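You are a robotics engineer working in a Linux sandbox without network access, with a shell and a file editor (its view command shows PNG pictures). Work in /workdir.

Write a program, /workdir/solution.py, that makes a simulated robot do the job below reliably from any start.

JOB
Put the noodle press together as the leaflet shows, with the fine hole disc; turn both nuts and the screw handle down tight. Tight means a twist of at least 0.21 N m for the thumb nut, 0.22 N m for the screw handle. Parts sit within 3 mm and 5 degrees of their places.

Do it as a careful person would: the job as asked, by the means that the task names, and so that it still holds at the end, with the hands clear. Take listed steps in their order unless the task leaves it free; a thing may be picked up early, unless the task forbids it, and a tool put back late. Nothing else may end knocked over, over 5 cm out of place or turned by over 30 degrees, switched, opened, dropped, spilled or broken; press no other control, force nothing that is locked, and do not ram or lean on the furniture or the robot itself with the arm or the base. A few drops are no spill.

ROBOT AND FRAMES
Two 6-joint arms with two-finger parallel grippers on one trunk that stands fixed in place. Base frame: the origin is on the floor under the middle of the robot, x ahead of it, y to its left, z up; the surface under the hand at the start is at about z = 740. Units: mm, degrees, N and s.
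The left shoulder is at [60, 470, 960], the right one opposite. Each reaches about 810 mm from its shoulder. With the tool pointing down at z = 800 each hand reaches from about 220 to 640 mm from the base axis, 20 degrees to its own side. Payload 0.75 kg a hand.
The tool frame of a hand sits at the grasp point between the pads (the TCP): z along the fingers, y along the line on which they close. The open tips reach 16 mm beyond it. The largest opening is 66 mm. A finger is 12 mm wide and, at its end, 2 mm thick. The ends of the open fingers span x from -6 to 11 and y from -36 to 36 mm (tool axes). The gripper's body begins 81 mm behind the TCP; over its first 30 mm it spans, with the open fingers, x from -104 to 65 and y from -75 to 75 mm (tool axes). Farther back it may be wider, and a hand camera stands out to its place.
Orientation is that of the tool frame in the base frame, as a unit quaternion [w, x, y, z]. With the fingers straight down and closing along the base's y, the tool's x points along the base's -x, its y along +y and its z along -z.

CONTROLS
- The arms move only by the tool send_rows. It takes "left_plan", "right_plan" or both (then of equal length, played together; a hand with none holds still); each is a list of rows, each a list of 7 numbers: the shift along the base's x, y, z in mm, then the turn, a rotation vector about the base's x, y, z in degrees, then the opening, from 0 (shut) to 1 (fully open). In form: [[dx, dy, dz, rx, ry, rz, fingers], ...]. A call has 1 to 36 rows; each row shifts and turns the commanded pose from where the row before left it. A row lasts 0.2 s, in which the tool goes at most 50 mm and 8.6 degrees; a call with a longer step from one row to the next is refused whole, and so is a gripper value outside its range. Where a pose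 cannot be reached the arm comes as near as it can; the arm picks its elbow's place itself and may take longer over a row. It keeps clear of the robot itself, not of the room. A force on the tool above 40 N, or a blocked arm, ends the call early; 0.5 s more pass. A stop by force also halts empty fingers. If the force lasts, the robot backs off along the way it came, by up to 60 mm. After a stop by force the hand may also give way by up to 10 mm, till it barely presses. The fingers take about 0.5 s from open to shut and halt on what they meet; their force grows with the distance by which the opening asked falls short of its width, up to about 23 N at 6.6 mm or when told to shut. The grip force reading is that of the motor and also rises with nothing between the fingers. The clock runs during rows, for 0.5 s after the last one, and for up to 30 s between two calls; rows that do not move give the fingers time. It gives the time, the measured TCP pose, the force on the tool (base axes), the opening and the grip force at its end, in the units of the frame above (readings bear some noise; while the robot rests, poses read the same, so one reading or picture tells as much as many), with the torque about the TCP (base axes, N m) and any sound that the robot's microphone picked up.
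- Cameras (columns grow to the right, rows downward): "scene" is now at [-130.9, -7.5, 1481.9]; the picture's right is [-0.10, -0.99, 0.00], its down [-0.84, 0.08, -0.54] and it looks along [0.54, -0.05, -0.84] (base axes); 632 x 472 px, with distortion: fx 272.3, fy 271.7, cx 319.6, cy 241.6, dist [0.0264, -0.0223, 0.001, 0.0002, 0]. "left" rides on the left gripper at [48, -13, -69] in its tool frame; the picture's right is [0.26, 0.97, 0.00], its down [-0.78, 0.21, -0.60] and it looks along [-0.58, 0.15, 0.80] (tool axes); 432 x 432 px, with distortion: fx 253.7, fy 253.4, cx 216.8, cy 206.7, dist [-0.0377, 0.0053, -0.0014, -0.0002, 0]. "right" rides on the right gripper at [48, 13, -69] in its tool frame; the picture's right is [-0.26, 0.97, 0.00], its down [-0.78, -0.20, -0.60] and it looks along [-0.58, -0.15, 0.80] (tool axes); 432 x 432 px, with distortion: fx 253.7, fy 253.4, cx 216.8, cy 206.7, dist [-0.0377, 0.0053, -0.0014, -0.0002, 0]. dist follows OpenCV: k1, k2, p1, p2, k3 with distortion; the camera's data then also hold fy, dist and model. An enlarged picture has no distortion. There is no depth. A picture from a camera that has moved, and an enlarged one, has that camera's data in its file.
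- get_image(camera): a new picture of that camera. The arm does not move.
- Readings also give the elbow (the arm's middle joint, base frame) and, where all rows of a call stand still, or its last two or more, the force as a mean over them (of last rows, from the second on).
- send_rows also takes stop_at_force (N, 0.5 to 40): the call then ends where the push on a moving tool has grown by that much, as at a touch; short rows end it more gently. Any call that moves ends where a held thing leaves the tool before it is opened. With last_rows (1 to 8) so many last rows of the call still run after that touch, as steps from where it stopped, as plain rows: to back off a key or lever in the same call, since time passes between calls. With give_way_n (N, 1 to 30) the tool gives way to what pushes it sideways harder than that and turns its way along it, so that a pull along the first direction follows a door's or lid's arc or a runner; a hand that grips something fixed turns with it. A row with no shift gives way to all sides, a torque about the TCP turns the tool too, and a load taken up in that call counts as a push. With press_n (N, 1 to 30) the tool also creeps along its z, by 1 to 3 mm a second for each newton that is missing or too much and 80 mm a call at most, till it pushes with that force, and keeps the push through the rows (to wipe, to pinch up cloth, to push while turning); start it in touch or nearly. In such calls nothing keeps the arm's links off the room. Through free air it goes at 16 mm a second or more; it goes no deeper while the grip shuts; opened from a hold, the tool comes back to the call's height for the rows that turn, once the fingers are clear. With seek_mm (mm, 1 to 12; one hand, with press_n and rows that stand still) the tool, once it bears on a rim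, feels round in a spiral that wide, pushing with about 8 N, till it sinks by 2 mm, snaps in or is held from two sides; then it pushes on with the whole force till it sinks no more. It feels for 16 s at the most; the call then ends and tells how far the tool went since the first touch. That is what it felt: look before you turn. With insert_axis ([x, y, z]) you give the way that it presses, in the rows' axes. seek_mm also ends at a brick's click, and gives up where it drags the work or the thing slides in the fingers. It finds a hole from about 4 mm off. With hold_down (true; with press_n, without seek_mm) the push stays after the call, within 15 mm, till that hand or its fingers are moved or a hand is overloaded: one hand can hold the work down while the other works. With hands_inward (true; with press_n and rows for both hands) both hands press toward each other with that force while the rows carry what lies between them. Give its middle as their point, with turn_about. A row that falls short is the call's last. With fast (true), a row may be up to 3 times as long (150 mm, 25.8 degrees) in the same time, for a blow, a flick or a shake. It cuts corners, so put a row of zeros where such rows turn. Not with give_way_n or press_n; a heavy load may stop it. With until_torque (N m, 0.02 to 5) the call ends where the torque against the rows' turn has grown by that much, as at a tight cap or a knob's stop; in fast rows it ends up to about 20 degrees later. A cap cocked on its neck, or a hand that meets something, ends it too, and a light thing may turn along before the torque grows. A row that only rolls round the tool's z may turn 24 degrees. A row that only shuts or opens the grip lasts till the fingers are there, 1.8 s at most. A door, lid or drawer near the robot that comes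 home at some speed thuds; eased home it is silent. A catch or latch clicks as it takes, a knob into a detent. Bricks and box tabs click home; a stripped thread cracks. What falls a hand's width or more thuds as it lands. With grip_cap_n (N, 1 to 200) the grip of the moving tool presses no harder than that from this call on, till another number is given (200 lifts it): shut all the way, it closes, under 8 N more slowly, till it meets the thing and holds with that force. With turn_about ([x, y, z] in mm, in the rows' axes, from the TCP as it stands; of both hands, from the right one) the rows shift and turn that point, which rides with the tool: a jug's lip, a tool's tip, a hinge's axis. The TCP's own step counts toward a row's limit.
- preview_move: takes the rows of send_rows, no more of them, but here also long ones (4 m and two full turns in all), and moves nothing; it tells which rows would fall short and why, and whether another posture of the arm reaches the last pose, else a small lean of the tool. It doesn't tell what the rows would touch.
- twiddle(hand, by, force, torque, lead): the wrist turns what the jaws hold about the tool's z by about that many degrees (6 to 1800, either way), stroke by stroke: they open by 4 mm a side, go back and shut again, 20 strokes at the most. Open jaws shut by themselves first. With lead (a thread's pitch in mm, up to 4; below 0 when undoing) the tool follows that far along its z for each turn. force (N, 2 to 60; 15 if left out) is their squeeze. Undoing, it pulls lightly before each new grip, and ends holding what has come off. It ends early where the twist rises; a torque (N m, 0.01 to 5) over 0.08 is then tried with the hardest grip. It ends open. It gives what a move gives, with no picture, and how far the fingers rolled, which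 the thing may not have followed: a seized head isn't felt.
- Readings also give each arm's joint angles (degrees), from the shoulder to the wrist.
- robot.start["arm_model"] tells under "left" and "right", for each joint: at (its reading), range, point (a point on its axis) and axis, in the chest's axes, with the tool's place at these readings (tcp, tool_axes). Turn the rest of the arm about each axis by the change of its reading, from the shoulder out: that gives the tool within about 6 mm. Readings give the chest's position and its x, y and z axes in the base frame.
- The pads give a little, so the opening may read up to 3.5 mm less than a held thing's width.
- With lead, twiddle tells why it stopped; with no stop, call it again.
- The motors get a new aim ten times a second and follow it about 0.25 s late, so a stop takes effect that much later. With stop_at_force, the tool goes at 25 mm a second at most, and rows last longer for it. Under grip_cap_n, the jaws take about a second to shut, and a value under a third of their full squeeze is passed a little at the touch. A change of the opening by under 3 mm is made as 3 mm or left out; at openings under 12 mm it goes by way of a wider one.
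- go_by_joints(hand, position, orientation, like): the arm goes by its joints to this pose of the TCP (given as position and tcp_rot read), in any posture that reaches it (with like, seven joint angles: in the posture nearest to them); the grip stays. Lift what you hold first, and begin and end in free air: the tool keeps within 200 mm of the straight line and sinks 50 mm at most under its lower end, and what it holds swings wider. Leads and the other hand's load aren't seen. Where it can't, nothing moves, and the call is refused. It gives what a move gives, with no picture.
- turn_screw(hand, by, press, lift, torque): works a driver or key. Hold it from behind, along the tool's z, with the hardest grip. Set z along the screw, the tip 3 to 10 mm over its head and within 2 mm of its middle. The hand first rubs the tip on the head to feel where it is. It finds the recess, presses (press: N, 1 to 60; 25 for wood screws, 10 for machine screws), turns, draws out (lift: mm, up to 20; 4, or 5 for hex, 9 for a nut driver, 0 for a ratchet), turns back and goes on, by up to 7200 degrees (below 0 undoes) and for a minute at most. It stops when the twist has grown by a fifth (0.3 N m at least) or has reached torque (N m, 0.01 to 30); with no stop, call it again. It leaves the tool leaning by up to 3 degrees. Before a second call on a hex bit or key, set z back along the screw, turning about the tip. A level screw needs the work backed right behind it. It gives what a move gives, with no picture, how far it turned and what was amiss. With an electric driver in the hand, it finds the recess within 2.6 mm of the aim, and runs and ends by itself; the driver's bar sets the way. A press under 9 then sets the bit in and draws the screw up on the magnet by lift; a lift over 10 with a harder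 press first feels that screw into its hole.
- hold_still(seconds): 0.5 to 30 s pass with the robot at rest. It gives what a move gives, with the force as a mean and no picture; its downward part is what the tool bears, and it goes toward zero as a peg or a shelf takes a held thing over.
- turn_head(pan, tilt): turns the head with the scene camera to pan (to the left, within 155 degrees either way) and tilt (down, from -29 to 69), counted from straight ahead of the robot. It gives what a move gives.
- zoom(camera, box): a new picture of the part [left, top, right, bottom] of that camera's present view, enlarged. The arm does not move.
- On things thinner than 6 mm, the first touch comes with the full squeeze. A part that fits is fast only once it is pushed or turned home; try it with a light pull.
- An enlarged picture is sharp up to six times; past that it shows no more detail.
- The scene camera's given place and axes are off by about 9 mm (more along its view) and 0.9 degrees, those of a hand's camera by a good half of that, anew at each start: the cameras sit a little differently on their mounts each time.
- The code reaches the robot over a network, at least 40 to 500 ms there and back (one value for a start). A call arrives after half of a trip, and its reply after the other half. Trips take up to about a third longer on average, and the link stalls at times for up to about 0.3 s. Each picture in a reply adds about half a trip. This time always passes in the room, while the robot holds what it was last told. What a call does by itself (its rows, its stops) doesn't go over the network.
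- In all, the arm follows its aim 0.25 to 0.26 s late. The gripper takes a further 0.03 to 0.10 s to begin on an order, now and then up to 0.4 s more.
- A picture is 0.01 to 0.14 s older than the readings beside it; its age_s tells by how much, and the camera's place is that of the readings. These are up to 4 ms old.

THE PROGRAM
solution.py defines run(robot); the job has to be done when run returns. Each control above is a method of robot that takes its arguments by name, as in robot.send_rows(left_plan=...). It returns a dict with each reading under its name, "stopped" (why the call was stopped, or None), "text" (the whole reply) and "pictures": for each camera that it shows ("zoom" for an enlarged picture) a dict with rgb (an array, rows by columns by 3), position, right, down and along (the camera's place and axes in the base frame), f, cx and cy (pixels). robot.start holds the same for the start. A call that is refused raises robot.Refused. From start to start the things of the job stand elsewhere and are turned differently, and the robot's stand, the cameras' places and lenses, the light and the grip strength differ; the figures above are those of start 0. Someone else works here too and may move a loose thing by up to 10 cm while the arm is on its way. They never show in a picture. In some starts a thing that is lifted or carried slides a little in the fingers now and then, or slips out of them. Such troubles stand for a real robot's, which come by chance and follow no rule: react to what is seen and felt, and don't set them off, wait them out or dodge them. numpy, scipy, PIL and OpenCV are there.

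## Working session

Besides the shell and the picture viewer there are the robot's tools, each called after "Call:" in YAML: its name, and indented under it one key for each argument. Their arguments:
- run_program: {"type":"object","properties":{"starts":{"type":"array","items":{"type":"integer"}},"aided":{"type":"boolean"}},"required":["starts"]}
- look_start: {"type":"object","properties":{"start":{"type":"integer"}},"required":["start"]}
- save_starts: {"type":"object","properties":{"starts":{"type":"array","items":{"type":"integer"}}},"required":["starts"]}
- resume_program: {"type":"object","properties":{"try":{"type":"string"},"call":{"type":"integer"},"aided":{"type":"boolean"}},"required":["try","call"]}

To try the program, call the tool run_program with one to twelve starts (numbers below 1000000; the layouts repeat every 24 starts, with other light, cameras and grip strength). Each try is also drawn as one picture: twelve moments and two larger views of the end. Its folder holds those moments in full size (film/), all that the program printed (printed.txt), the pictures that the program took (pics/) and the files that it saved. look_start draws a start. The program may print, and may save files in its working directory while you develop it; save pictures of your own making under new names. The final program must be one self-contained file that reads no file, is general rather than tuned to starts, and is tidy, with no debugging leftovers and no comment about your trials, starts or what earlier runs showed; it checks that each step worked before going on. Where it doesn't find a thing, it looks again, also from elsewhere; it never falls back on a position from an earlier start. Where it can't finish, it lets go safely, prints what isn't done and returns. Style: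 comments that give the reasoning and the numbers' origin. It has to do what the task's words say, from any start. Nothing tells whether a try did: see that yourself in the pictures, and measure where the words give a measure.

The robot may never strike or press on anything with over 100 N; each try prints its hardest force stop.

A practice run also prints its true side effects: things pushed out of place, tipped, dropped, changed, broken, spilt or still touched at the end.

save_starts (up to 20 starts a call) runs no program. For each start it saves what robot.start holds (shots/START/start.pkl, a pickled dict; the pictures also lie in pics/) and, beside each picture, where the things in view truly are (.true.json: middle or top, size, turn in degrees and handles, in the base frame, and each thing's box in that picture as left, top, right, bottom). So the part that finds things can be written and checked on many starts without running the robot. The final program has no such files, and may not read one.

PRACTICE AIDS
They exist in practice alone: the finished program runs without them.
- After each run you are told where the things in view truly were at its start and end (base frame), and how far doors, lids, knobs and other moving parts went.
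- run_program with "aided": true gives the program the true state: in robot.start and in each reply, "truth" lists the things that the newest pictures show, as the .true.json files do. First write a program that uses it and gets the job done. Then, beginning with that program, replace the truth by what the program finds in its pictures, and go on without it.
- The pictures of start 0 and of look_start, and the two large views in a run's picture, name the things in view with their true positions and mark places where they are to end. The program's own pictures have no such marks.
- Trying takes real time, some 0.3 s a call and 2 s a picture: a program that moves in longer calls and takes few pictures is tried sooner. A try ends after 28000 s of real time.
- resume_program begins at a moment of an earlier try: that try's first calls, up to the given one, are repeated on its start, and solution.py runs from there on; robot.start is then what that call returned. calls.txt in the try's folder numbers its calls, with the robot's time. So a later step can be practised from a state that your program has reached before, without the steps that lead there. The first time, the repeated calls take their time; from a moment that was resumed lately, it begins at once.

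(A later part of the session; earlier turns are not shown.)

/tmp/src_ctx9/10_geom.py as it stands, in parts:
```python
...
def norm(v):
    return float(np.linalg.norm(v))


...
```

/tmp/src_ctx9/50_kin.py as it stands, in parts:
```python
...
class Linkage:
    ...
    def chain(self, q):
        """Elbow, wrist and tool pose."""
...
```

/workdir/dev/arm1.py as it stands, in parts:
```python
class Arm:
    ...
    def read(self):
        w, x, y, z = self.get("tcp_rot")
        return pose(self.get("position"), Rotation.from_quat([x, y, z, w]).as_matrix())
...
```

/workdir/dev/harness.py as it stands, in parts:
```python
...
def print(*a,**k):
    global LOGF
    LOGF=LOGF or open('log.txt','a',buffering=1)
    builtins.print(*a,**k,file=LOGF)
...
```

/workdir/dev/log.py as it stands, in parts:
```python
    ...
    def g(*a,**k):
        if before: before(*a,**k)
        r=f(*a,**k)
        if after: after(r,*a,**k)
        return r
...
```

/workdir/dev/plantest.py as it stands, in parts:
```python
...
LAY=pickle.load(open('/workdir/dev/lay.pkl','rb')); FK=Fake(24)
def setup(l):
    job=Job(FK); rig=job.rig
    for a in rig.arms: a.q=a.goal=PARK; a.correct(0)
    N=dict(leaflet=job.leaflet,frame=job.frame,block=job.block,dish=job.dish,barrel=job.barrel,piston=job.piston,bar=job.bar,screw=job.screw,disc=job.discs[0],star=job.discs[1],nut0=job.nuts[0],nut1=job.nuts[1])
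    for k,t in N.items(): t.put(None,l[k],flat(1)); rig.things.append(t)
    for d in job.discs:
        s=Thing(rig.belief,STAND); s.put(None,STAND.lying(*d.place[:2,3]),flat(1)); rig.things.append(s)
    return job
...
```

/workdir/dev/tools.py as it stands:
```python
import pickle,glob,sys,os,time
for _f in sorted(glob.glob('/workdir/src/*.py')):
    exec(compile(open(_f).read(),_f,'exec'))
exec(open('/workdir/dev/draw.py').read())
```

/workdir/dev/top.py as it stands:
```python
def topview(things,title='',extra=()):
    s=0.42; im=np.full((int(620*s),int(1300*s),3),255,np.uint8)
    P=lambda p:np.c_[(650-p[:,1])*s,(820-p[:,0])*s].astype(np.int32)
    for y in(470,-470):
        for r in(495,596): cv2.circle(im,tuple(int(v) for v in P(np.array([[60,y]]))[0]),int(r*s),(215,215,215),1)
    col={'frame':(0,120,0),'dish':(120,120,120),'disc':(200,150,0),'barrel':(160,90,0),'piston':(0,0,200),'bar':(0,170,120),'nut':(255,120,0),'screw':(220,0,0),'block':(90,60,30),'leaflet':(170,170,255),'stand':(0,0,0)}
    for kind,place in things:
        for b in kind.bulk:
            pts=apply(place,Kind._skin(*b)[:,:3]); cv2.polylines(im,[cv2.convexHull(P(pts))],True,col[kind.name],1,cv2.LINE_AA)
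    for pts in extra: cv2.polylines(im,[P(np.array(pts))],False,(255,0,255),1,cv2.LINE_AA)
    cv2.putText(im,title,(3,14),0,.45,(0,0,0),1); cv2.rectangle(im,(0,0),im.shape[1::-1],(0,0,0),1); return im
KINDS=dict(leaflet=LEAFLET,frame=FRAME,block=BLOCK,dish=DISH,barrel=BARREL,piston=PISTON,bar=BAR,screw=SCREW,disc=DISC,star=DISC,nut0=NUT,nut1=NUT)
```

```bash
cd /workdir; awk '/PICK disc/{f=1} f' runs/042_start49/log.txt | grep -v "scene sees" | cut -c1-200 | sed -n 1,60p; grep -h -A14 "PICK disc" runs/04*/log.txt runs/038*/log.txt | grep -E "PICK disc|picked" | cut -c1-160; grep -h "let go disc" runs/03[4-9]*/log.txt runs/04*/log.txt
```

```text
[234 t=414] PICK disc left from [352.6 296.3 752. ] tilt 30 w 51 back False
    [237] left sees disc    ok sc 0.95 n 163 sur 0.9 d [-0.7  0.2 -1.2  0.   0.  -3.6] err [-1.7  2.4  0.5] tilt 0.1/0
    [239] left sees disc    ok sc 0.97 n 163 sur 0.6 d [ 0.2 -0.1 -1.   0.  -0.   2.4] err [-1.7  2.4  0.5] tilt 0.1/0
    settle left in 4: [ 0.2 -0.2  0.4 -0.1  0.   0. ]
    [244] left sees disc    ok sc 0.92 n 163 sur 0.3 d [-0.3  0.1  0.3  0.  -0.  -0.2] err [-1.9  2.5  0.5] tilt 0.1/0
    holes 37
[248 t=450]   grasped left 49.1 24.4
    [250] left sees disc    ok sc 0.99 n 137 sur 0.2 d [ 0.5 -0.3  0.2 -0.  -0.5 -0.1] err [-2.   2.1  0.1] tilt 0.6/0
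[250 t=452]   picked 49.1 23.6 in hand [-0.3  0.2  0.7 -0.3 -0.3 -0.1]
[250 t=452] BRING disc
    [254] left sees disc    ok sc 0.87 n 137 sur 0.3 d [-0.2  0.   0.6 -0.  -0.5  0. ] err [-1.2  1.4  1.3] tilt 0.6/1
    [255] left sees frame   ok sc 0.88 n 179 sur 1.5 d [ 1.2 -1.2  2.  -0.1 -0.2  0.1] err [-2.   2.4  0.1] tilt 0.1/0
    [257] left sees frame   ok sc 0.80 n 282 sur 0.6 d [-0.4 -0.3  0.9 -0.  -0.  -0. ] err [-2.1  2.3  0.1] tilt 0.1/0
    settle left in 4: [-0.5  0.3 -1.  -0.1 -0.2  0.2]
    [262] left sees frame   ok sc 0.86 n 303 sur 1.0 d [ 0.1 -0.   0.5 -0.   0.1 -0. ] err [-2.1  2.3  0.1] tilt 0.1/0
    [262] left sees disc    ok sc 0.80 n 136 sur 0.1 d [-0.   0.   0.  -0.3 -0.1 -0.1] err [-2.5  2.5 -0.8] tilt 0.1/1
    settle left in 1: [ 0.1 -0.2  0.4 -0.1 -0.  -0.1]
    [264] left sees frame   ok sc 0.87 n 306 sur 0.5 d [-0.2 -0.1  0.1 -0.   0.  -0. ] err [-2.1  2.3  0.1] tilt 0.1/0
    [264] left sees disc    ok sc 0.84 n 135 sur 0.4 d [ 0.   0.  -0.2 -0.3 -0.4 -0.1] err [-1.8  1.9 -1.1] tilt 0.4/1
[264 t=502]   lined [ 0.2 -0.3 -0.7 -0.2 -0.5  0. ]
    push short [-0.3  1.6 -2.9] [-1.6, 5.7, 1.4]
[265 t=505]   let go disc [-1.8 -1.  94.9] tilt 0.6 tool [ -1.8   6.6 106.7]
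    [269] left sees frame   ok sc 0.85 n 384 sur 0.1 d [ 0.2  0.1  0.1 -0.   0.   0. ] err [-2.   2.4  0.1] tilt 0.1/0
    [270] left sees disc    ok sc 0.73 n 86 sur 5.3 d [ 2.1 -7.2  7.2  8.6  6.3 -0. ] err [-0.8 -0.9 -2.9] tilt 10.7/28
    [273] left sees frame   ok sc 0.72 n 523 sur 0.2 d [-0.1  0.3  0.2 -0.1 -0.  -0.2] err [-2.   2.4  0.1] tilt 0.1/0
    [274] left sees frame   ok sc 0.68 n 464 sur 1.0 d [-0.2  0.2  0.6  0.   0.1 -0.1] err [-1.9  2.4  0.1] tilt 0.1/0
    [274] left sees disc    ok sc 0.48 n 163 sur 13.8 d [-0.6  7.2 -1.4 -3.3 -4.4 -0. ] err [-1.4  6.2 -4.6] tilt 5.6/28
[274 t=518]   inspected disc [ 0.3 -1.5 79.7] tilt 5.6 world [ 1.7 -0. ]
    TRUTH press frame [334.0, -93.0, 850.0] 77.0 0 [740.0, 960.0]
    TRUTH fine hole disc [335.0, -97.0, 826.0] 132.0 28 [809.0, 843.0]
[274 t=518]   inserted
[274 t=518] TROUBLE the disc does not sit right
Trying again, as the disc does not sit right.
== checkpoint 290 disc t=525 cpu=274
    [292] right sees frame   ok sc 0.89 n 537 sur 0.2 d [ 0.3  0.1 -0.7  0.  -0.   0. ] err [-1.8  2.6  0.1] tilt 0.1/0
    [293] right sees frame   ok sc 0.84 n 450 sur 1.2 d [-0.2  0.2  0.6  0.   0.1  0. ] err [-1.8  2.6  0.1] tilt 0.1/0
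    [293] right sees disc    ok sc 0.60 n 163 sur 5.5 d [-2.1 -0.5  4.5 -6.8 -0.3  0. ] err [-3.3  6.3 -0.6] tilt 2.3/28
    [295] right sees frame   ok sc 0.84 n 421 sur 0.4 d [-0.5  0.2 -0.2  0.  -0.1 -0. ] err [-2.1  2.6  0.1] tilt 0.1/0
    [296] right sees frame   ok sc 0.84 n 430 sur 0.7 d [-0.4 -0.1  0.1  0.   0.1 -0. ] err [-2.1  2.5  0.1] tilt 0.1/0
    [296] right sees disc    NO sc 0.42 n 163 sur 4.2 d [ 0.   0.5 -2.3  0.3 -1.  -0.1] err [-3.5  6.2 -0.6] tilt 2.3/28
    [298] right sees frame   ok sc 0.83 n 428 sur 0.4 d [ 0.9 -0.7 -0.1 -0.1  0.  -0.1] err [-1.7  2.4  0.1] tilt 0.1/0
    [299] right sees frame   ok sc 0.78 n 433 sur 0.8 d [ 0.1  0.2  0.4 -0.   0.   0. ] err [-1.7  2.5  0.1] tilt 0.2/0
    [299] right sees disc    NO sc 0.39 n 163 sur 2.6 d [ 0.3  0.8  0.   0.4 -0.1 -0. ] err [-3.2  6.2 -0.6] tilt 2.3/28
    [302] left sees frame   ok sc 0.75 n 520 sur 0.3 d [ 0.4 -0.3  0.8 -0.1 -0.2 -0. ] err [-1.7  2.5  0.1] tilt 0.1/0
    [303] left sees frame   ok sc 0.71 n 423 sur 0.9 d [-0.1  0.1  0.7 -0.  -0.1 -0.1] err [-1.8  2.6  0.2] tilt 0.1/0
    [303] left sees disc    NO sc 0.31 n 144 sur 1.4 d [ 0.4  0.3  0.4 -0.1 -0.  -0. ] err [-3.2  6.3 -0.5] tilt 2.3/28
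    [305] left sees frame   ok sc 0.83 n 554 sur 0.1 d [-0.5 -0.4  0.2 -0.   0.1  0.1] err [-1.8  2.5  0.2] tilt 0.1/0
    [306] left sees frame   ok sc 0.82 n 429 sur 2.3 d [-0.5  0.4  0.5  0.   0.1  0. ] err [-1.8  2.5  0.2] tilt 0.2/0
    [306] left sees disc    NO sc 0.39 n 163 sur 1.9 d [-0.1  0.7  0.1  0.4 -0.2 -0. ] err [-3.2  6.2 -0.5] tilt 2.3/28
    [308] left sees frame   ok sc 0.81 n 549 sur 0.1 d [ 0.2 -0.2 -0.  -0.1 -0.1 -0. ] err [-1.8  2.5  0.2] tilt 0.1/0
    [309] left sees frame   ok sc 0.75 n 445 sur 2.6 d [-0.4  0.4  0.9  0.   0.1  0.1] err [-1.7  2.5  0.2] tilt 0.2/0
    [309] left sees disc    ok sc 0.59 n 163 sur 1.6 d [-1.3  0.2  4.3 -0.5 -0.5  0.5] err [-3.6  6.1  1.4] tilt 2.4/28
[309 t=574]   inspected disc [-0.6  0.6 85.6] tilt 2.3 world [-0.5 -0.5]
    TRUTH press frame [334.0, -93.0, 850.0] 77.0 0 [740.0, 960.0]
    TRUTH fine hole disc [335.0, -97.0, 826.0] 132.0 28 [809.0, 843.0]
  rehearsed None 0 20.2
[309 t=574] TROUBLE neither hand gets the disc to its place
Trying again, as neither hand gets the disc to its place.
== checkpoint 325 disc t=586 cpu=282
    [327] right sees frame   ok sc 0.89 n 542 sur 0.1 d [ 0.1  0.2 -0.5  0.  -0.1 -0. ] err [-1.9  2.7  0.2] tilt 0.1/0
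[265 t=454] PICK disc left from [347.4 283.2 752. ] tilt 0 w 51 back False
[278 t=473]   picked 48.7 33.2 in hand [-0.3  0.2 -0.4 -0.2 -0.   0.3]
[185 t=312] PICK disc left from [303.7 440.3 752. ] tilt 0 w 51 back False
[199 t=340]   picked 48.5 33.0 in hand [-0.6  0.1  0.2  0.2 -0.1  0.2]
[241 t=363] PICK disc left from [301.1 240.7 752. ] tilt 30 w 51 back False
[255 t=385]   picked 49.0 31.2 in hand [ 0.3  0.3  0.4 -0.5 -0.9  0.1]
[234 t=414] PICK disc left from [352.6 296.3 752. ] tilt 30 w 51 back False
[250 t=452]   picked 49.1 23.6 in hand [-0.3  0.2  0.7 -0.3 -0.3 -0.1]
[165 t=253] PICK disc left from [346.3 489.3 752. ] tilt 0 w 51 back False
[177 t=273]   picked 49.3 22.9 in hand [ 1.3  0.5  0.4 -0.2 -0.2  0.5]
[229 t=432] PICK disc left from [403.5 334.2 752. ] tilt 0 w 51 back False
[258 t=464] PICK disc left from [408.2 331.4 752. ] tilt 0 w 51 back False
[271 t=491]   picked 49.1 25.8 in hand [-1.2  0.1 -0.3 -0.8 -0.5 -0.2]
[318 t=558] PICK disc right from [294.1 148.6 752. ] tilt 30 w 51 back False
[333 t=598]   picked 49.0 32.7 in hand [ 0.5 -0.3  0.1  0.4 -0.6  0.4]
[217 t=320] PICK disc right from [353.2  91.3 752. ] tilt 30 w 51 back False
[231 t=350]   picked 48.9 29.6 in hand [-0.3 -0.4 -0.5 -0.5  1.4 -0. ]
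[196 t=271] PICK disc left from [290.6 240.1 752. ] tilt 30 w 51 back False
[211 t=300]   picked 49.0 33.1 in hand [ 0.   0.2 -0.3 -0.8 -0.4  0. ]
[243 t=495] PICK disc left from [308.1 289.3 752. ] tilt 30 w 51 back False
[258 t=530]   picked 49.1 30.3 in hand [ 0.5  0.4  1.1 -0.3 -0.8  0.3]
[294 t=515] PICK disc left from [350.8 296.9 752. ] tilt 30 w 51 back False
[309 t=546]   picked 49.2 25.7 in hand [ 0.2  0.2  0.4 -0.1  0.2 -0.2]
[235 t=367] PICK disc left from [348.5 282.6 752. ] tilt 30 w 51 back False
[248 t=388]   picked 48.5 32.6 in hand [-0.2  0.1  1.7 -0.5  1.4  0.1]
[189 t=320] PICK disc left from [404.7 334.6 752. ] tilt 0 w 51 back False
[202 t=343]   picked 48.4 31.2 in hand [-2.7  0.4 -1.3 -0.2 -0.4 -0. ]
[277 t=460] PICK disc left from [347.4 282.9 752. ] tilt 0 w 51 back False
[290 t=479]   picked 48.7 33.3 in hand [-1.3  0.3 -0.9 -0.1 -0.3 -0. ]
[183 t=287] PICK disc left from [348.1 284.2 752. ] tilt 0 w 51 back False
[196 t=306]   picked 48.6 33.2 in hand [-0.3  0.3 -1.4  0.3  0.5  0.3]
[114 t=171] PICK disc left from [303.6 441.3 752. ] tilt 0 w 51 back False
[129 t=203]   picked 48.5 32.8 in hand [-0.9  0.2 -0.8 -0.2  0.1  0.4]
[305 t=483] PICK disc right from [294.2 147.9 752. ] tilt 30 w 51 back False
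[318 t=510]   picked 48.9 32.9 in hand [-1.2 -0.2  0.   0.5 -1.6  0.6]
[193 t=309] PICK disc left from [346.3 489.3 752. ] tilt 0 w 51 back False
[206 t=332]   picked 49.3 22.8 in hand [ 0.4  0.5 -0.7  0.1  0.2 -0. ]
[171 t=298] PICK disc right from [352.6  92.6 752. ] tilt 30 w 51 back False
[190 t=347]   picked 49.2 19.9 in hand [ 1.7 -0.5 -0.9  0.8 -0.5  0.3]
[272 t=432] PICK disc left from [305.3 290.7 752. ] tilt 30 w 51 back False
[302 t=458] PICK disc left from [305.  292.3 752. ] tilt 30 w 51 back False
[318 t=487]   picked 48.6 28.7 in hand [ 1.   0.3 -0.2 -1.4 -0.4  0.1]
[336 t=496] PICK disc left from [335.6 224.7 740. ] tilt 30 w 51 back False
[351 t=523]   picked 49.0 29.2 in hand [-1.3  0.3  2.7 -1.   1.7 -0.1]
[246 t=382]   let go disc [ 0.6  0.1 94.2] tilt 0.6 tool [  0.9   7.9 105. ]
[350 t=597]   let go disc [-0.7 -0.2 95.9] tilt 0.3 tool [ -0.6   7.5 105.9]
[235 t=345]   let go disc [-0.3 -0.2 91.5] tilt 0.4 tool [  3.   -3.3 108.7]
[410 t=808]   let go disc [ 0.4 -1.  93.8] tilt 0.3 tool [  0.   -0.5 107.2]
[181 t=257]   let go disc [ 0.3 -0.6 93.4] tilt 0.4 tool [  0.8  -1.7 106.8]
[238 t=369]   let go disc [ 0.1  0.1 94. ] tilt 0.8 tool [  0.3  -6.4 105.2]
[266 t=398]   let go disc [ 0.  -0.7 95.4] tilt 0.3 tool [  0.6   7.4 105.1]
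[232 t=360]   let go disc [-0.  -0.1 92.1] tilt 0.6 tool [  1.3   1.  105.2]
[323 t=589]   let go disc [-0.7 -0.6 94.7] tilt 0.5 tool [ -0.4   7.3 105.3]
[263 t=442]   let go disc [-1.  -0.3 93.8] tilt 0.1 tool [ -0.9   7.9 106.5]
[251 t=462]   let go disc [-3.8  0.7 94.1] tilt 0.8 tool [ -3.9   0.2 106.4]
[298 t=491]   let go disc [-1.  -0.5 93. ] tilt 0.2 tool [ -1.8  -0.8 106. ]
[206 t=324]   let go disc [ 0.4 -1.2 93.4] tilt 0.4 tool [  1.8  -0.5 112.3]
[138 t=219]   let go disc [ 0.8 -0.4 93.7] tilt 0.1 tool [  1.7  -1.5 106.3]
[330 t=537]   let go disc [ 0.  -0.2 93.6] tilt 0.3 tool [ -0.    7.  104.6]
[216 t=350]   let go disc [ 0.4  0.1 93.7] tilt 0.6 tool [  2.2  -2.  106.9]
[201 t=374]   let go disc [-0.1  0.6 96.1] tilt 1.0 tool [  0.1  -7.7 105.4]
[363 t=554]   let go disc [-0.1 -0.8 92.9] tilt 0.2 tool [  0.   10.4 111.1]
[289 t=493]   let go disc [ 0.   1.7 93.4] tilt 0.7 tool [ -1.4   0.6 106.9]
[208 t=356]   let go disc [ 0.6 -0.3 93. ] tilt 0.2 tool [  1.9  -1.7 106.4]
[267 t=412]   let go disc [-0.2  0.2 94. ] tilt 0.2 tool [  0.1   8.1 104.9]
[265 t=505]   let go disc [-1.8 -1.  94.9] tilt 0.6 tool [ -1.8   6.6 106.7]
[185 t=285]   let go disc [-0.3  0.3 92.3] tilt 1.0 tool [  2.3  -2.4 106.7]
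[279 t=504]   let go disc [-0.2 -0.2 93.7] tilt 0.2 tool [  0.7  -1.  107. ]
[346 t=627]   let go disc [-0.3 -0.7 93.4] tilt 0.3 tool [ -0.3   7.1 104.8]
[243 t=377]   let go disc [-0.1  0.8 93.4] tilt 1.0 tool [ -0.1  -5.6 104.7]
[225 t=330]   let go disc [ 0.1  0.5 94.4] tilt 0.5 tool [  0.    8.1 104.8]
[280 t=604]   let go disc [-0.7 -0.5 93.4] tilt 0.6 tool [ -0.4   7.6 104.7]
```

```bash
cd /workdir; cat > dev/lifts3.py <<'E'
__name__='x'
exec(open('/workdir/dev/plantest.py').read())
import re,json
job=setup(LAY[0]); A={a.hand:a for a in job.rig.arms}; out={}
for d in sorted(glob.glob('/workdir/runs/03[2-9]_*')+glob.glob('/workdir/runs/04*')):
    if not os.path.exists(d+'/readings.txt') or not os.path.exists(d+'/log.txt'): continue
    R={r[0]:r for r in map(json.loads,open(d+'/readings.txt'))}; L=open(d+'/log.txt').read()
    for m in re.finditer(r'\[(\d+) t=\d+\] PICK (\w+ nut|\w+) (left|right)',L):
        n=int(m[1]); g=[k for k in sorted(R) if n<k<n+30 and R[k][2]==m[3] and R[k][9]>15]
        if len(g)<3: continue
        a=A[m[3]]; q=np.delete(R[g[1]][5],2)*a.link.mirror; e,w,t=a.link.chain(q); h=lambda p:norm((p-a.link.shoulder)[:2])
        seq=[R[k] for k in range(g[1]+1,g[1]+5) if k in R and R[k][2]==m[3]]
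        if not seq: continue
        out.setdefault(m[2].split()[-1],[]).append(((h(t[:3,3])+h(w))/2,'%s %s q1 %.0f q2 %.0f q4 %.0f wrist %.0f tcp %.0f  z'%(os.path.basename(d),m[3][0],q[1],q[2],q[4],h(w),h(t[:3,3])),[ '%.0f%s'%(r[4][2]-R[g[1]][4][2],'!' if r[10] else '') for r in seq],'F',seq[0][6]))
for k,v in out.items():
    print(k)
    for o in sorted(v,key=rating)[-6:]: print('  %.0f'%o[0],*o[1:])
E
python3 dev/lifts3.py; grep -h "stop at call" runs/03[4-9]*/log.txt runs/04*/log.txt | sed 's/.*send_rows//' | sed 's/[0-9.]\+/N/g' | sort | uniq -c
```

```text
nut
  600 038_start6 r q1 64 q2 41 q4 66 wrist 585 tcp 615  z ['22', '41'] F [4.9, 1.3, -5.1]
  604 034_start11 r q1 62 q2 49 q4 52 wrist 574 tcp 635  z ['28', '40'] F [3.3, 4.8, -5.3]
  606 034_start3 l q1 59 q2 57 q4 34 wrist 557 tcp 655  z ['20', '219', '44'] F [4.1, -11.2, -5.2]
  607 042_start35 r q1 62 q2 48 q4 52 wrist 575 tcp 640  z ['26', '38'] F [1.5, 2.5, -5.4]
  609 038_start35 r q1 62 q2 48 q4 51 wrist 575 tcp 642  z ['27', '40'] F [0.3, -1.2, -5.3]
  642 038_start2 l q1 67 q2 50 q4 14 wrist 567 tcp 718  z ['22', '50', '44'] F [10.5, -7.9, -6.4]
barrel
  592 042_start50 l q1 51 q2 70 q4 19 wrist 528 tcp 655  z ['20', '158'] F [3.0, -1.4, -7.1]
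  597 042_start55 r q1 58 q2 48 q4 62 wrist 575 tcp 619  z ['19', '150'] F [0.5, -0.6, -7.6]
  598 034_start7 r q1 59 q2 47 q4 62 wrist 576 tcp 619  z ['26', '150'] F [-0.6, 0.0, -7.9]
  622 042_start54 r q1 58 q2 56 q4 28 wrist 560 tcp 683  z ['19', '222', '152'] F [3.2, 5.3, -7.5]
  622 034_start6 r q1 58 q2 56 q4 27 wrist 560 tcp 684  z ['18', '154'] F [5.4, 14.6, -6.9]
  623 038_start6 r q1 59 q2 55 q4 29 wrist 562 tcp 683  z ['17', '24', '233'] F [6.7, 14.3, -8.0]
dish
  611 042_start49 r q1 64 q2 52 q4 44 wrist 564 tcp 659  z ['27', '73'] F [12.5, 11.4, -5.7]
  612 034_start7 r q1 61 q2 61 q4 25 wrist 545 tcp 680  z ['22', '232', '73'] F [8.3, 6.1, -6.6]
  634 042_start55 r q1 66 q2 54 q4 21 wrist 559 tcp 709  z ['24', '371', '70'] F [9.6, 9.1, -8.8]
  639 042_start54 r q1 67 q2 47 q4 26 wrist 572 tcp 705  z ['26!', '26', '371'] F [4.9, 7.5, 0.3]
  640 038_start6 r q1 67 q2 47 q4 26 wrist 574 tcp 706  z ['24', '125', '308'] F [10.2, 14.7, -7.4]
  643 042_start54 r q1 67 q2 48 q4 19 wrist 570 tcp 716  z ['24', '127', '274'] F [8.9, 13.5, -7.8]
disc
  398 038_start1 l q1 40 q2 96 q4 73 wrist 446 tcp 349  z ['24', '331', '186'] F [7.2, -3.1, -5.3]
  580 042_start54 r q1 54 q2 66 q4 34 wrist 536 tcp 624  z ['24', '145'] F [7.1, 10.4, -6.0]
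  581 038_start6 r q1 55 q2 66 q4 36 wrist 538 tcp 623  z ['25', '282', '146'] F [5.5, 8.7, -5.4]
  581 034_start6 r q1 54 q2 66 q4 34 wrist 537 tcp 625  z ['24', '147'] F [6.4, 11.0, -5.2]
  606 038_start4 r q1 60 q2 55 q4 39 wrist 561 tcp 652  z ['23', '189', '148'] F [4.8, 11.5, -5.5]
  610 042_start52 r q1 61 q2 52 q4 43 wrist 567 tcp 653  z ['22', '197', '150'] F [0.6, -0.7, -5.2]
piston
  563 038_start8 r q1 53 q2 53 q4 74 wrist 563 tcp 563  z ['23', '230', '172'] F [-1.0, -0.3, -5.5]
  584 034_start3 r q1 50 q2 62 q4 46 wrist 547 tcp 622  z ['24', '42'] F [0.7, 1.2, -4.9]
  586 042_start27 r q1 50 q2 61 q4 46 wrist 547 tcp 624  z ['20', '42'] F [0.9, -0.4, -6.5]
  594 034_start9 l q1 53 q2 56 q4 51 wrist 559 tcp 630  z ['23', '171'] F [-0.7, 0.5, -5.7]
  598 038_start33 l q1 55 q2 52 q4 55 wrist 566 tcp 630  z ['25', '208', '171'] F [1.1, -1.3, -5.6]
  634 038_start2 l q1 61 q2 40 q4 49 wrist 585 tcp 682  z ['22', '239', '167'] F [1.3, -1.0, -5.8]
bar
  568 038_start2 r q1 56 q2 70 q4 46 wrist 524 tcp 613  z ['11', '23', '305'] F [10.2, 7.3, -11.9]
  576 042_start50 r q1 55 q2 66 q4 45 wrist 537 tcp 614  z ['9', '26', '39!'] F [10.7, 6.6, -11.2]
  589 034_start2 r q1 59 q2 54 q4 54 wrist 563 tcp 614  z ['1', '1!', '4!'] F [21.7, 7.2, -12.5]
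  590 038_start5 r q1 53 q2 66 q4 30 wrist 538 tcp 641  z ['0', '2', '2!', '1!'] F [3.9, 3.2, -13.3]
  633 034_start5 l q1 64 q2 51 q4 24 wrist 567 tcp 700  z ['2', '1!', '-1!'] F [17.0, -16.2, -12.3]
  648 042_start5 l q1 68 q2 48 q4 14 wrist 570 tcp 725  z ['0', '7', '7!', '1!'] F [17.7, -14.3, -15.5]
screw
  553 042_start5 l q1 53 q2 64 q4 58 wrist 544 tcp 561  z ['26', '145'] F [0.5, -0.6, -5.4]
  560 034_start5 l q1 57 q2 56 q4 68 wrist 561 tcp 559  z ['23', '378', '164'] F [-0.6, 0.4, -4.8]
  571 038_start1 r q1 58 q2 55 q4 63 wrist 563 tcp 579  z ['22', '290', '480'] F [-1.3, 0.5, -4.6]
  609 034_start9 l q1 62 q2 54 q4 40 wrist 564 tcp 655  z ['23', '190', '230'] F [9.0, -12.5, -6.3]
  610 038_start33 l q1 61 q2 54 q4 39 wrist 563 tcp 657  z ['19', '187', '231'] F [9.5, -11.8, -6.1]
  621 038_start2 l q1 63 q2 47 q4 43 wrist 576 tcp 665  z ['23', '112'] F [-0.1, 0.2, -5.7]
      3  stopped in row N (left hand): the arm was blocked; the commanded pose is now the measured one
     19  stopped in row N (left hand): the force on the tool passed its limit at N N (the readings are from after the stop); the commanded pose is now the measured one
     11  stopped in row N (left hand): the held thing left the tool; the commanded pose is now the measured one
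     33  stopped in row N (left hand): the torque grew by the amount asked; the commanded pose is now the measured one
      3  stopped in row N (right hand): the arm was blocked; the commanded pose is now the measured one
     12  stopped in row N (right hand): the force on the tool passed its limit at N N (the readings are from after the stop); the commanded pose is now the measured one
      9  stopped in row N (right hand): the held thing left the tool; the commanded pose is now the measured one
     47  stopped in row N (right hand): the torque grew by the amount asked; the commanded pose is now the measured one
```

```bash
cd /workdir; grep -v "sees\|push short\|settle" runs/042_start50/log.txt | awk '/\] PICK bar/{f=1} f' | cut -c1-200 | head -70; python3 - <<'E'
import json
for r in map(json.loads,open('/workdir/runs/038_start5/readings.txt')):
    if r[10] and 'block' in r[10]: print(r)
E
```

```text
[300 t=514] PICK barrel left from [660.9 203.8 740. ] tilt 40 w 50 back False
[312 t=545]   grasped left 50.2 25.7
[314 t=547]   picked 50.2 25.9 in hand [ 3.3  0.1  0.6 -0.5  0.8 -0.3]
[314 t=547] BRING barrel
[321 t=562]   lined [-0.   0.6 -0.1 -0.1 -0.4 -0.3]
[323 t=567]   let go barrel [-0.6 -0.5 77.5] tilt 0.3 tool [ -0.7   1.1 130.7]
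[328 t=572]   inserted
[328 t=572] ADVANCED barrel True [0.6 0.1 0.2]
== checkpoint 344 piston t=579 cpu=163
[344 t=579] PICK piston right from [444.9 -99.2 740. ] tilt 30 w 17.8 back False
[355 t=607]   grasped right 16.9 25.8
[357 t=609]   picked 16.9 25.9 in hand [-0.9 -0.3 -0.8  0.1 -0.5  0. ]
[357 t=609] BRING piston
[371 t=653]   lined [0.4 0.1 1.  0.1 0.1 0. ]
[374 t=661]   let go piston [0.1 1.9 2.2] tilt 0.8 tool [ 1.9  0.7 73.1]
[379 t=666]   inserted
[379 t=666] ADVANCED piston True [0.6 0.4 1.5]
== checkpoint 395 bar t=674 cpu=168
[395 t=674] PICK bar right from [ 616.7 -209.7  740. ] tilt 40 w 28 back False
[418 t=731]   grasped right 25.7 25.9
[421 t=735]   picked 25.7 25.8 in hand [ 2.7 -0.4  0.2 -0.1  0.8 -0.1]
[421 t=735] BRING bar
  !! stop at call 422 send_rows stopped in row 8 (right hand): the arm was blocked; the commanded pose is now the measured one
[422 t=738] TROUBLE the right hand met something
Trying again, as the right hand met something.
  !! stop at call 423 send_rows stopped in row 6 (right hand): the force on the tool passed its limit at 40 N (the readings are from after the stop); the commanded pose is now the measured one
[423 t=740] TROUBLE the right hand met something
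Trying again, as the right hand met something.
[423 t=740]   PUT ASIDE
[423 t=740] LAY bar [ 466. -420.  740.]
[427 t=749]   let go bar None tilt 0.4 tool None
== checkpoint 447 bar t=760 cpu=170
[447 t=760] PICK bar right from [ 467.2 -420.2  740. ] tilt 40 w 28 back False
[462 t=795]   grasped right 25.7 25.9
[464 t=797]   picked 25.7 25.8 in hand [ 1.8 -0.5  0.8  0.4  0.2 -0.2]
[464 t=797] BRING bar
  !! stop at call 470 send_rows stopped in row 3 (right hand): the force on the tool passed its limit at 40 N (the readings are from after the stop); the commanded pose is now the measured one
[470 t=822] TROUBLE the right hand met something
Trying again, as the right hand met something.
  !! stop at call 471 send_rows stopped in row 11 (right hand): the force on the tool passed its limit at 40 N (the readings are from after the stop); the commanded pose is now the measured one
[471 t=825] TROUBLE the right hand met something
Trying again, as the right hand met something.
  !! stop at call 472 send_rows stopped in row 9 (right hand): the held thing left the tool; the commanded pose is now the measured one
[472 t=828]   FORGET bar [415.5 -47.2 996.3]
[472 t=828] TROUBLE a thing slipped out of the fingers
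Trying again, as a thing slipped out of the fingers.
== checkpoint 489 bar t=833 cpu=181
[492 t=853]   SWEEP bar
[498 t=866] TURN OVER bar
[498 t=866] PICK bar left from [342.    9.2 762. ] tilt 30 w 30 back False
  !! stop at call 501 send_rows stopped in row 21 (left hand): the force on the tool passed its limit at 49 N (the readings are from after the stop); the commanded pose is now the measured one
[501 t=880] TROUBLE the left hand met something
Trying again, as the left hand met something.
== checkpoint 517 bar t=884 cpu=200
[517 t=884] TURN OVER bar
[517 t=884] PICK bar right from [342.    9.2 762. ] tilt 30 w 30 back False
  !! stop at call 520 send_rows stopped in row 22 (right hand): the force on the tool passed its limit at 40 N (the readings are from after the stop); the commanded pose is now the measured one
[520 t=912] TROUBLE the right hand met something
Trying again, as the right hand met something.
== checkpoint 536 bar t=917 cpu=211
[536 t=917] TURN OVER bar
[536 t=917] PICK bar right from [342.    9.2 762. ] tilt 10 w 30 back False
[541 t=939]   FORGET bar [342.    9.2 762. ]
[541 t=939] TROUBLE the bar is not where it was
Trying again, as the bar is not where it was.
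== checkpoint 558 bar t=952 cpu=222
[558 t=952] TURN OVER bar
[558 t=952] TROUBLE the bar cannot be turned over
Trying again, as the bar cannot be turned over.
== checkpoint 574 bar t=968 cpu=226
[346, 513.4, 'right', 6, [561.9, -81.8, 774.9], [38.1, 52.9, 0.0, 65.7, -2.4, 32.8, 2.8], [2.4, 2.3, -2.9], [-0.07, 0.13, 0.01], 25.7, 22.7, 'stopped in row 4 (right hand): the arm was blocked; the commanded pose is now the measured one']
[347, 515.4, 'right', 30, [556.3, -122.8, 773.9], [35.4, 50.4, 0.0, 68.8, -1.9, 38.9, 2.7], [-5.9, -4.0, -0.4], [-0.16, 0.11, 0.0], 25.7, 22.9, 'stopped in row 7 (right hand): the arm was blocked; the commanded pose is now the measured one']
```

```bash
cd /workdir; python3 - <<'E'
import json
for r in map(json.loads,open('/workdir/runs/042_start50/readings.txt')):
    if 418<=r[0]<=424 or 462<=r[0]<=473: print(r[:10],(r[10] or '')[:70])
E
awk '/^\[464 t=797\] BRING/{f=1} f' runs/042_start50/log.txt | head -75 | cut -c1-180
```

```text
[418, 731.2, 'right', 4, [618.7, -213.8, 769.9], [34.1, 55.2, 0.0, 65.9, -45.5, 45.4, 87.2], [-11.9, -6.2, 4.6], [-0.07, -0.01, -0.04], 25.7, 25.9] 
[419, 733.4, 'right', 7, [613.6, -216.8, 779.3], [34.1, 53.7, 0.0, 66.4, -43.4, 47.4, 85.1], [10.7, 6.6, -11.2], [0.12, -0.11, 0.15], 25.7, 26.5] 
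[420, 735.0, 'right', 4, [619.3, -213.5, 795.8], [34.1, 52.3, 0.0, 66.3, -43.9, 46.9, 84.2], [2.1, 1.9, -9.6], [-0.06, 0.01, -0.06], 25.7, 25.8] 
[422, 737.9, 'right', 36, [599.0, -174.5, 809.2], [37.5, 51.9, 0.0, 62.6, -36.9, 51.5, 72.2], [2.5, 2.7, -3.0], [-0.05, 0.15, -0.13], 25.7, 26.3] stopped in row 8 (right hand): the arm was blocked; the commanded pose
[423, 739.8, 'right', 28, [586.9, -216.0, 786.0], [34.7, 51.7, 0.0, 66.0, -33.9, 54.5, 67.3], [-5.4, -3.3, -2.7], [-0.06, 0.11, -0.09], 25.8, 26.2] stopped in row 6 (right hand): the force on the tool passed its limit 
[424, 744.9, 'right', 21, [471.7, -414.2, 818.7], [16.8, 47.9, 0.0, 71.5, -19.3, 97.1, 151.0], [3.4, 1.7, -0.2], [-0.11, 0.14, -0.05], 25.7, 25.8] 
[462, 795.1, 'right', 4, [467.5, -417.8, 770.6], [16.1, 50.5, 0.0, 75.7, -18.4, 87.8, 153.0], [-14.0, -2.9, 7.0], [-0.11, -0.03, 0.01], 25.7, 25.9] 
[463, 797.2, 'right', 6, [465.5, -417.8, 787.7], [16.0, 48.4, 0.0, 76.2, -18.0, 89.6, 151.9], [10.1, 3.8, -10.1], [0.06, -0.19, 0.04], 25.7, 25.8] 
[465, 805.8, 'right', 36, [454.2, -57.7, 1015.9], [46.6, 33.8, 0.0, 50.3, -1.0, 79.8, 42.8], [1.2, 0.8, -9.7], [-0.15, 0.05, 0.01], 25.7, 26.0] 
[466, 813.8, 'right', 36, [340.8, 72.5, 1152.8], [60.5, 30.9, 0.0, 36.1, 6.8, 72.7, -5.9], [-7.4, -11.7, -13.6], [0.16, -0.06, -0.06], 25.7, 25.9] 
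[467, 819.0, 'right', 22, [362.7, 108.7, 996.0], [60.6, 38.2, 0.0, 52.8, 7.4, 51.8, -7.2], [14.1, 25.5, -3.6], [-0.22, 0.12, 0.02], 25.7, 26.1] 
[470, 821.7, 'right', 3, [361.4, 106.1, 968.8], [60.9, 38.1, 0.0, 57.9, 6.6, 47.2, -6.5], [-7.9, -13.7, -7.4], [0.19, -0.1, 0.0], 25.7, 26.2] stopped in row 3 (right hand): the force on the tool passed its limit 
[471, 824.7, 'right', 36, [350.7, 67.6, 977.2], [59.5, 32.5, 0.0, 64.0, 7.9, 53.1, -6.0], [-5.2, -0.3, -6.2], [-0.12, -0.02, 0.12], 26.3, 25.7] stopped in row 11 (right hand): the force on the tool passed its limit
[472, 827.8, 'right', 30, [420.2, -44.2, 1029.9], [48.0, 22.3, 0.0, 69.0, 5.7, 62.4, -4.2], [-0.9, -0.7, -0.8], [0.08, -0.01, -0.01], 0.0, 18.1] stopped in row 9 (right hand): the held thing left the tool; the comma
[473, 829.2, 'right', 2, [420.6, -43.5, 1029.9], [48.0, 22.3, 0.0, 69.0, 5.7, 62.1, -4.2], [4.0, 4.4, 2.2], [-0.18, 0.11, 0.03], 12.0, 0.0] 
[464 t=797] BRING bar
    [468] right sees bar     ok sc 0.82 n 401 sur 0.3 d [-0.   0.1 -0.   0.   0.3  0.3] err [0.5 0.7 5.8] tilt 3.7/2
    [469] right sees frame   ok sc 0.68 n 151 sur 0.6 d [-1.5  0.2 -0.8  0.   0.1  0.2] err [ 0.6 -0.   0.2] tilt 0.1/0
  !! stop at call 470 send_rows stopped in row 3 (right hand): the force on the tool passed its limit at 40 N (the readings are from after the stop); the commanded pose is now the 
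[470 t=822] TROUBLE the right hand met something
Trying again, as the right hand met something.
  !! stop at call 471 send_rows stopped in row 11 (right hand): the force on the tool passed its limit at 40 N (the readings are from after the stop); the commanded pose is now the
[471 t=825] TROUBLE the right hand met something
Trying again, as the right hand met something.
  !! stop at call 472 send_rows stopped in row 9 (right hand): the held thing left the tool; the commanded pose is now the measured one
[472 t=828]   FORGET bar [415.5 -47.2 996.3]
[472 t=828] TROUBLE a thing slipped out of the fingers
Trying again, as a thing slipped out of the fingers.
    [489] scene sees frame   NO sc 0.09 n 527 sur 5.1 d [-0.7 -3.  -0.4  0.   0.  -0.3] err [-23.4  60.    0.2] tilt 0.1/0
    [489] scene sees screw   ok sc 0.72 n 138 sur 0.0 d [ 0.2 -0.  -0.4 -0.   0.   0. ] err [-1.4  0.6 -0.5] tilt 93.0/93
    [489] scene sees block   ok sc 0.90 n 165 sur 0.3 d [-0.8  0.4  1.2  0.   0.1 -0. ]
    [489] scene sees disc    ok sc 0.90 n 60 sur 0.0 d [ 0.1  0.1 -0.2  0.   0.   0. ] err [ 0.8 -0.7  0.5] tilt 0.1/0
    [489] scene sees first nut NO sc 0.18 n 41 sur 0.0 d [-0.2 -0.1 -0.1  0.  -0.  -0. ] err [ 0.4 -2.5  1.9] tilt 0.0/0
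    [489] scene sees second nut ok sc 0.75 n 44 sur 0.0 d [ 0.   0.  -0.1  0.   0.  -0. ] err [-2.  -1.9  1.9] tilt 0.0/0
== checkpoint 489 bar t=833 cpu=181
    [492] left sees frame   NO sc 0.19 n 359 sur 5.7 d [ 0.6 -6.2  0.5 -0.4 -0.1 -0.5] err [-23.4  60.    0.2] tilt 0.1/0
[492 t=853]   SWEEP bar
    [498] right sees bar     ok sc 0.54 n 98 sur 0.0 d [-0.8  0.2 -0.   0.3  0.2  0.2] err [ -43.1  -41.7 -196.1] tilt 179.7/0
[498 t=866] TURN OVER bar
[498 t=866] PICK bar left from [342.    9.2 762. ] tilt 30 w 30 back False
  !! stop at call 501 send_rows stopped in row 21 (left hand): the force on the tool passed its limit at 49 N (the readings are from after the stop); the commanded pose is now the 
[501 t=880] TROUBLE the left hand met something
Trying again, as the left hand met something.
    [517] scene sees frame   NO sc 0.04 n 526 sur 0.1 d [-0.1  0.5  0.  -0.  -0.  -0.1] err [ 5.6 96.   1.2] tilt 0.1/1
    [517] scene sees bar     NO sc 0.19 n 213 sur 3.2 d [ 1.5  1.7 -0.2  2.2  5.   2.9] err [ -12.1   -6.7 -195.1] tilt 179.7/1
    [517] scene sees screw   NO sc 0.24 n 138 sur 2.3 d [-1.7  0.1 -0.6  0.   0.  -0.2] err [ 5.6 17.6 -0.5] tilt 93.0/93
    [517] scene sees block   ok sc 0.90 n 165 sur 0.2 d [-0.8  0.4  1.1  0.   0.1 -0. ]
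    [517] scene sees disc    ok sc 0.90 n 60 sur 0.0 d [ 0.2  0.1 -0.3  0.   0.  -0. ] err [ 44.8 222.3 -61.5] tilt 0.1/1
    [517] scene sees first nut ok sc 0.79 n 41 sur 0.0 d [ 0.1  0.1 -0.1 -0.   0.   0. ] err [ 0.4 -2.4  1.9] tilt 0.0/0
    [517] scene sees second nut ok sc 0.78 n 44 sur 0.0 d [ 0.  -0.  -0.1  0.   0.   0. ] err [-2.1 -1.9  1.9] tilt 0.0/0
    [517] scene sees screw   ok sc 0.69 n 137 sur 0.0 d [ 0.2  0.1 -0.3  0.   0.  -0.1] err [-1.   0.3 -0.4] tilt 93.0/93
== checkpoint 517 bar t=884 cpu=200
[517 t=884] TURN OVER bar
[517 t=884] PICK bar right from [342.    9.2 762. ] tilt 30 w 30 back False
  !! stop at call 520 send_rows stopped in row 22 (right hand): the force on the tool passed its limit at 40 N (the readings are from after the stop); the commanded pose is now the
[520 t=912] TROUBLE the right hand met something
Trying again, as the right hand met something.
    [536] scene sees frame   NO sc 0.04 n 524 sur 0.0 d [-0.1  0.1 -0.   0.  -0.  -0.1] err [14.6 86.   1.2] tilt 0.1/1
    [536] scene sees bar     NO sc 0.20 n 212 sur 0.7 d [ 0.9 -0.8  0.6 -0.2 -2.4 -1.2] err [  -4.1  -16.7 -195.1] tilt 179.7/1
    [536] scene sees screw   ok sc 0.63 n 137 sur 0.1 d [ 0.3  0.  -0.2 -0.   0.  -0.2] err [-2.   0.2 -0.4] tilt 93.0/93
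    [536] scene sees block   ok sc 0.91 n 165 sur 0.2 d [-0.7  0.4  1.1  0.   0.1 -0. ]
    [536] scene sees disc    ok sc 0.90 n 60 sur 0.0 d [ 0.1  0.1 -0.2  0.   0.   0. ] err [ 0.8 -0.7  0.5] tilt 0.1/0
    [536] scene sees first nut ok sc 0.87 n 41 sur 0.0 d [ 0.1  0.  -0.1 -0.   0.  -0. ] err [ 0.4 -2.4  1.9] tilt 0.0/0
    [536] scene sees second nut ok sc 0.75 n 44 sur 0.0 d [ 0.  -0.  -0.1  0.   0.  -0. ] err [-2.1 -1.9  1.9] tilt 0.0/0
== checkpoint 536 bar t=917 cpu=211
[536 t=917] TURN OVER bar
[536 t=917] PICK bar right from [342.    9.2 762. ] tilt 10 w 30 back False
    [539] right sees bar     NO sc 0.15 n 244 sur 3.8 d [-3.  -5.1  1.  -1.1 -1.6 -1.1] err [  -4.1  -51.7 -203.1] tilt 179.7/6
    [540] right sees bar     NO sc 0.20 n 182 sur 8.2 d [25.6 13.6 -0.4  0.2  1.5  6.5] err [  -4.1  -51.7 -203.1] tilt 179.7/6
    [541] right sees bar     NO sc 0.20 n 204 sur 4.3 d [ -5.9 -17.2   2.    3.8   0.1   8.4] err [  -4.1  -51.7 -203.1] tilt 179.7/6
[541 t=939]   FORGET bar [342.    9.2 762. ]
[541 t=939] TROUBLE the bar is not where it was
Trying again, as the bar is not where it was.
    [558] scene sees frame   NO sc 0.09 n 525 sur 0.8 d [-0.   1.6  0.1 -0.  -0.  -0.1] err [25.6 56.   1.2] tilt 0.1/1
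    [558] scene sees screw   ok sc 0.62 n 137 sur 0.1 d [ 0.3  0.1 -0.2 -0.   0.  -0.1] err [-1.9  0.2 -0.4] tilt 93.0/93
    [558] scene sees block   ok sc 0.91 n 165 sur 0.2 d [-0.8  0.4  1.1  0.   0.1 -0. ]
    [558] scene sees disc    ok sc 0.91 n 60 sur 0.0 d [ 0.1  0.1 -0.2  0.   0.   0. ] err [ 0.8 -0.7  0.5] tilt 0.1/0
    [558] scene sees first nut ok sc 0.87 n 41 sur 0.0 d [ 0.1  0.  -0.1 -0.   0.  -0. ] err [ 0.4 -2.4  1.9] tilt 0.0/0
    [558] scene sees second nut ok sc 0.73 n 44 sur 0.0 d [ 0.  -0.  -0.1  0.   0.  -0. ] err [-2.1 -1.8  1.9] tilt 0.0/0
    [558] scene sees bar     ok sc 0.57 n 112 sur 0.0 d [ 0.2  0.  -0.  -0.6 -0.3  0. ] err [ 123.4    9.4 -195.1] tilt 179.3/1
== checkpoint 558 bar t=952 cpu=222
[558 t=952] TURN OVER bar
[558 t=952] TROUBLE the bar cannot be turned over
Trying again, as the bar cannot be turned over.
    [574] scene sees frame   NO sc 0.09 n 508 sur 1.2 d [ 0.2  2.1  0.  -0.1 -0.   0.1] err [25.6 56.   1.2] tilt 0.1/1
    [574] scene sees bar     ok sc 0.58 n 113 sur 0.0 d [ 0.1  0.1  0.1 -0.2 -0.2  0. ] err [ 123.6    9.4 -195.1] tilt 179.1/1
    [574] scene sees screw   ok sc 0.63 n 137 sur 0.0 d [ 0.2  0.1 -0.2 -0.   0.  -0.1] err [-1.9  0.2 -0.4] tilt 93.0/93
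    [574] scene sees block   ok sc 0.93 n 165 sur 0.3 d [-0.8  0.3  1.2  0.   0.1 -0. ]
    [574] scene sees disc    ok sc 0.90 n 60 sur 0.0 d [ 0.1  0.1 -0.2  0.   0.   0. ] err [ 0.8 -0.7  0.4] tilt 0.1/0
    [574] scene sees first nut ok sc 0.86 n 41 sur 0.0 d [ 0.1  0.  -0.1 -0.   0.  -0. ] err [ 0.4 -2.4  1.9] tilt 0.0/0
```

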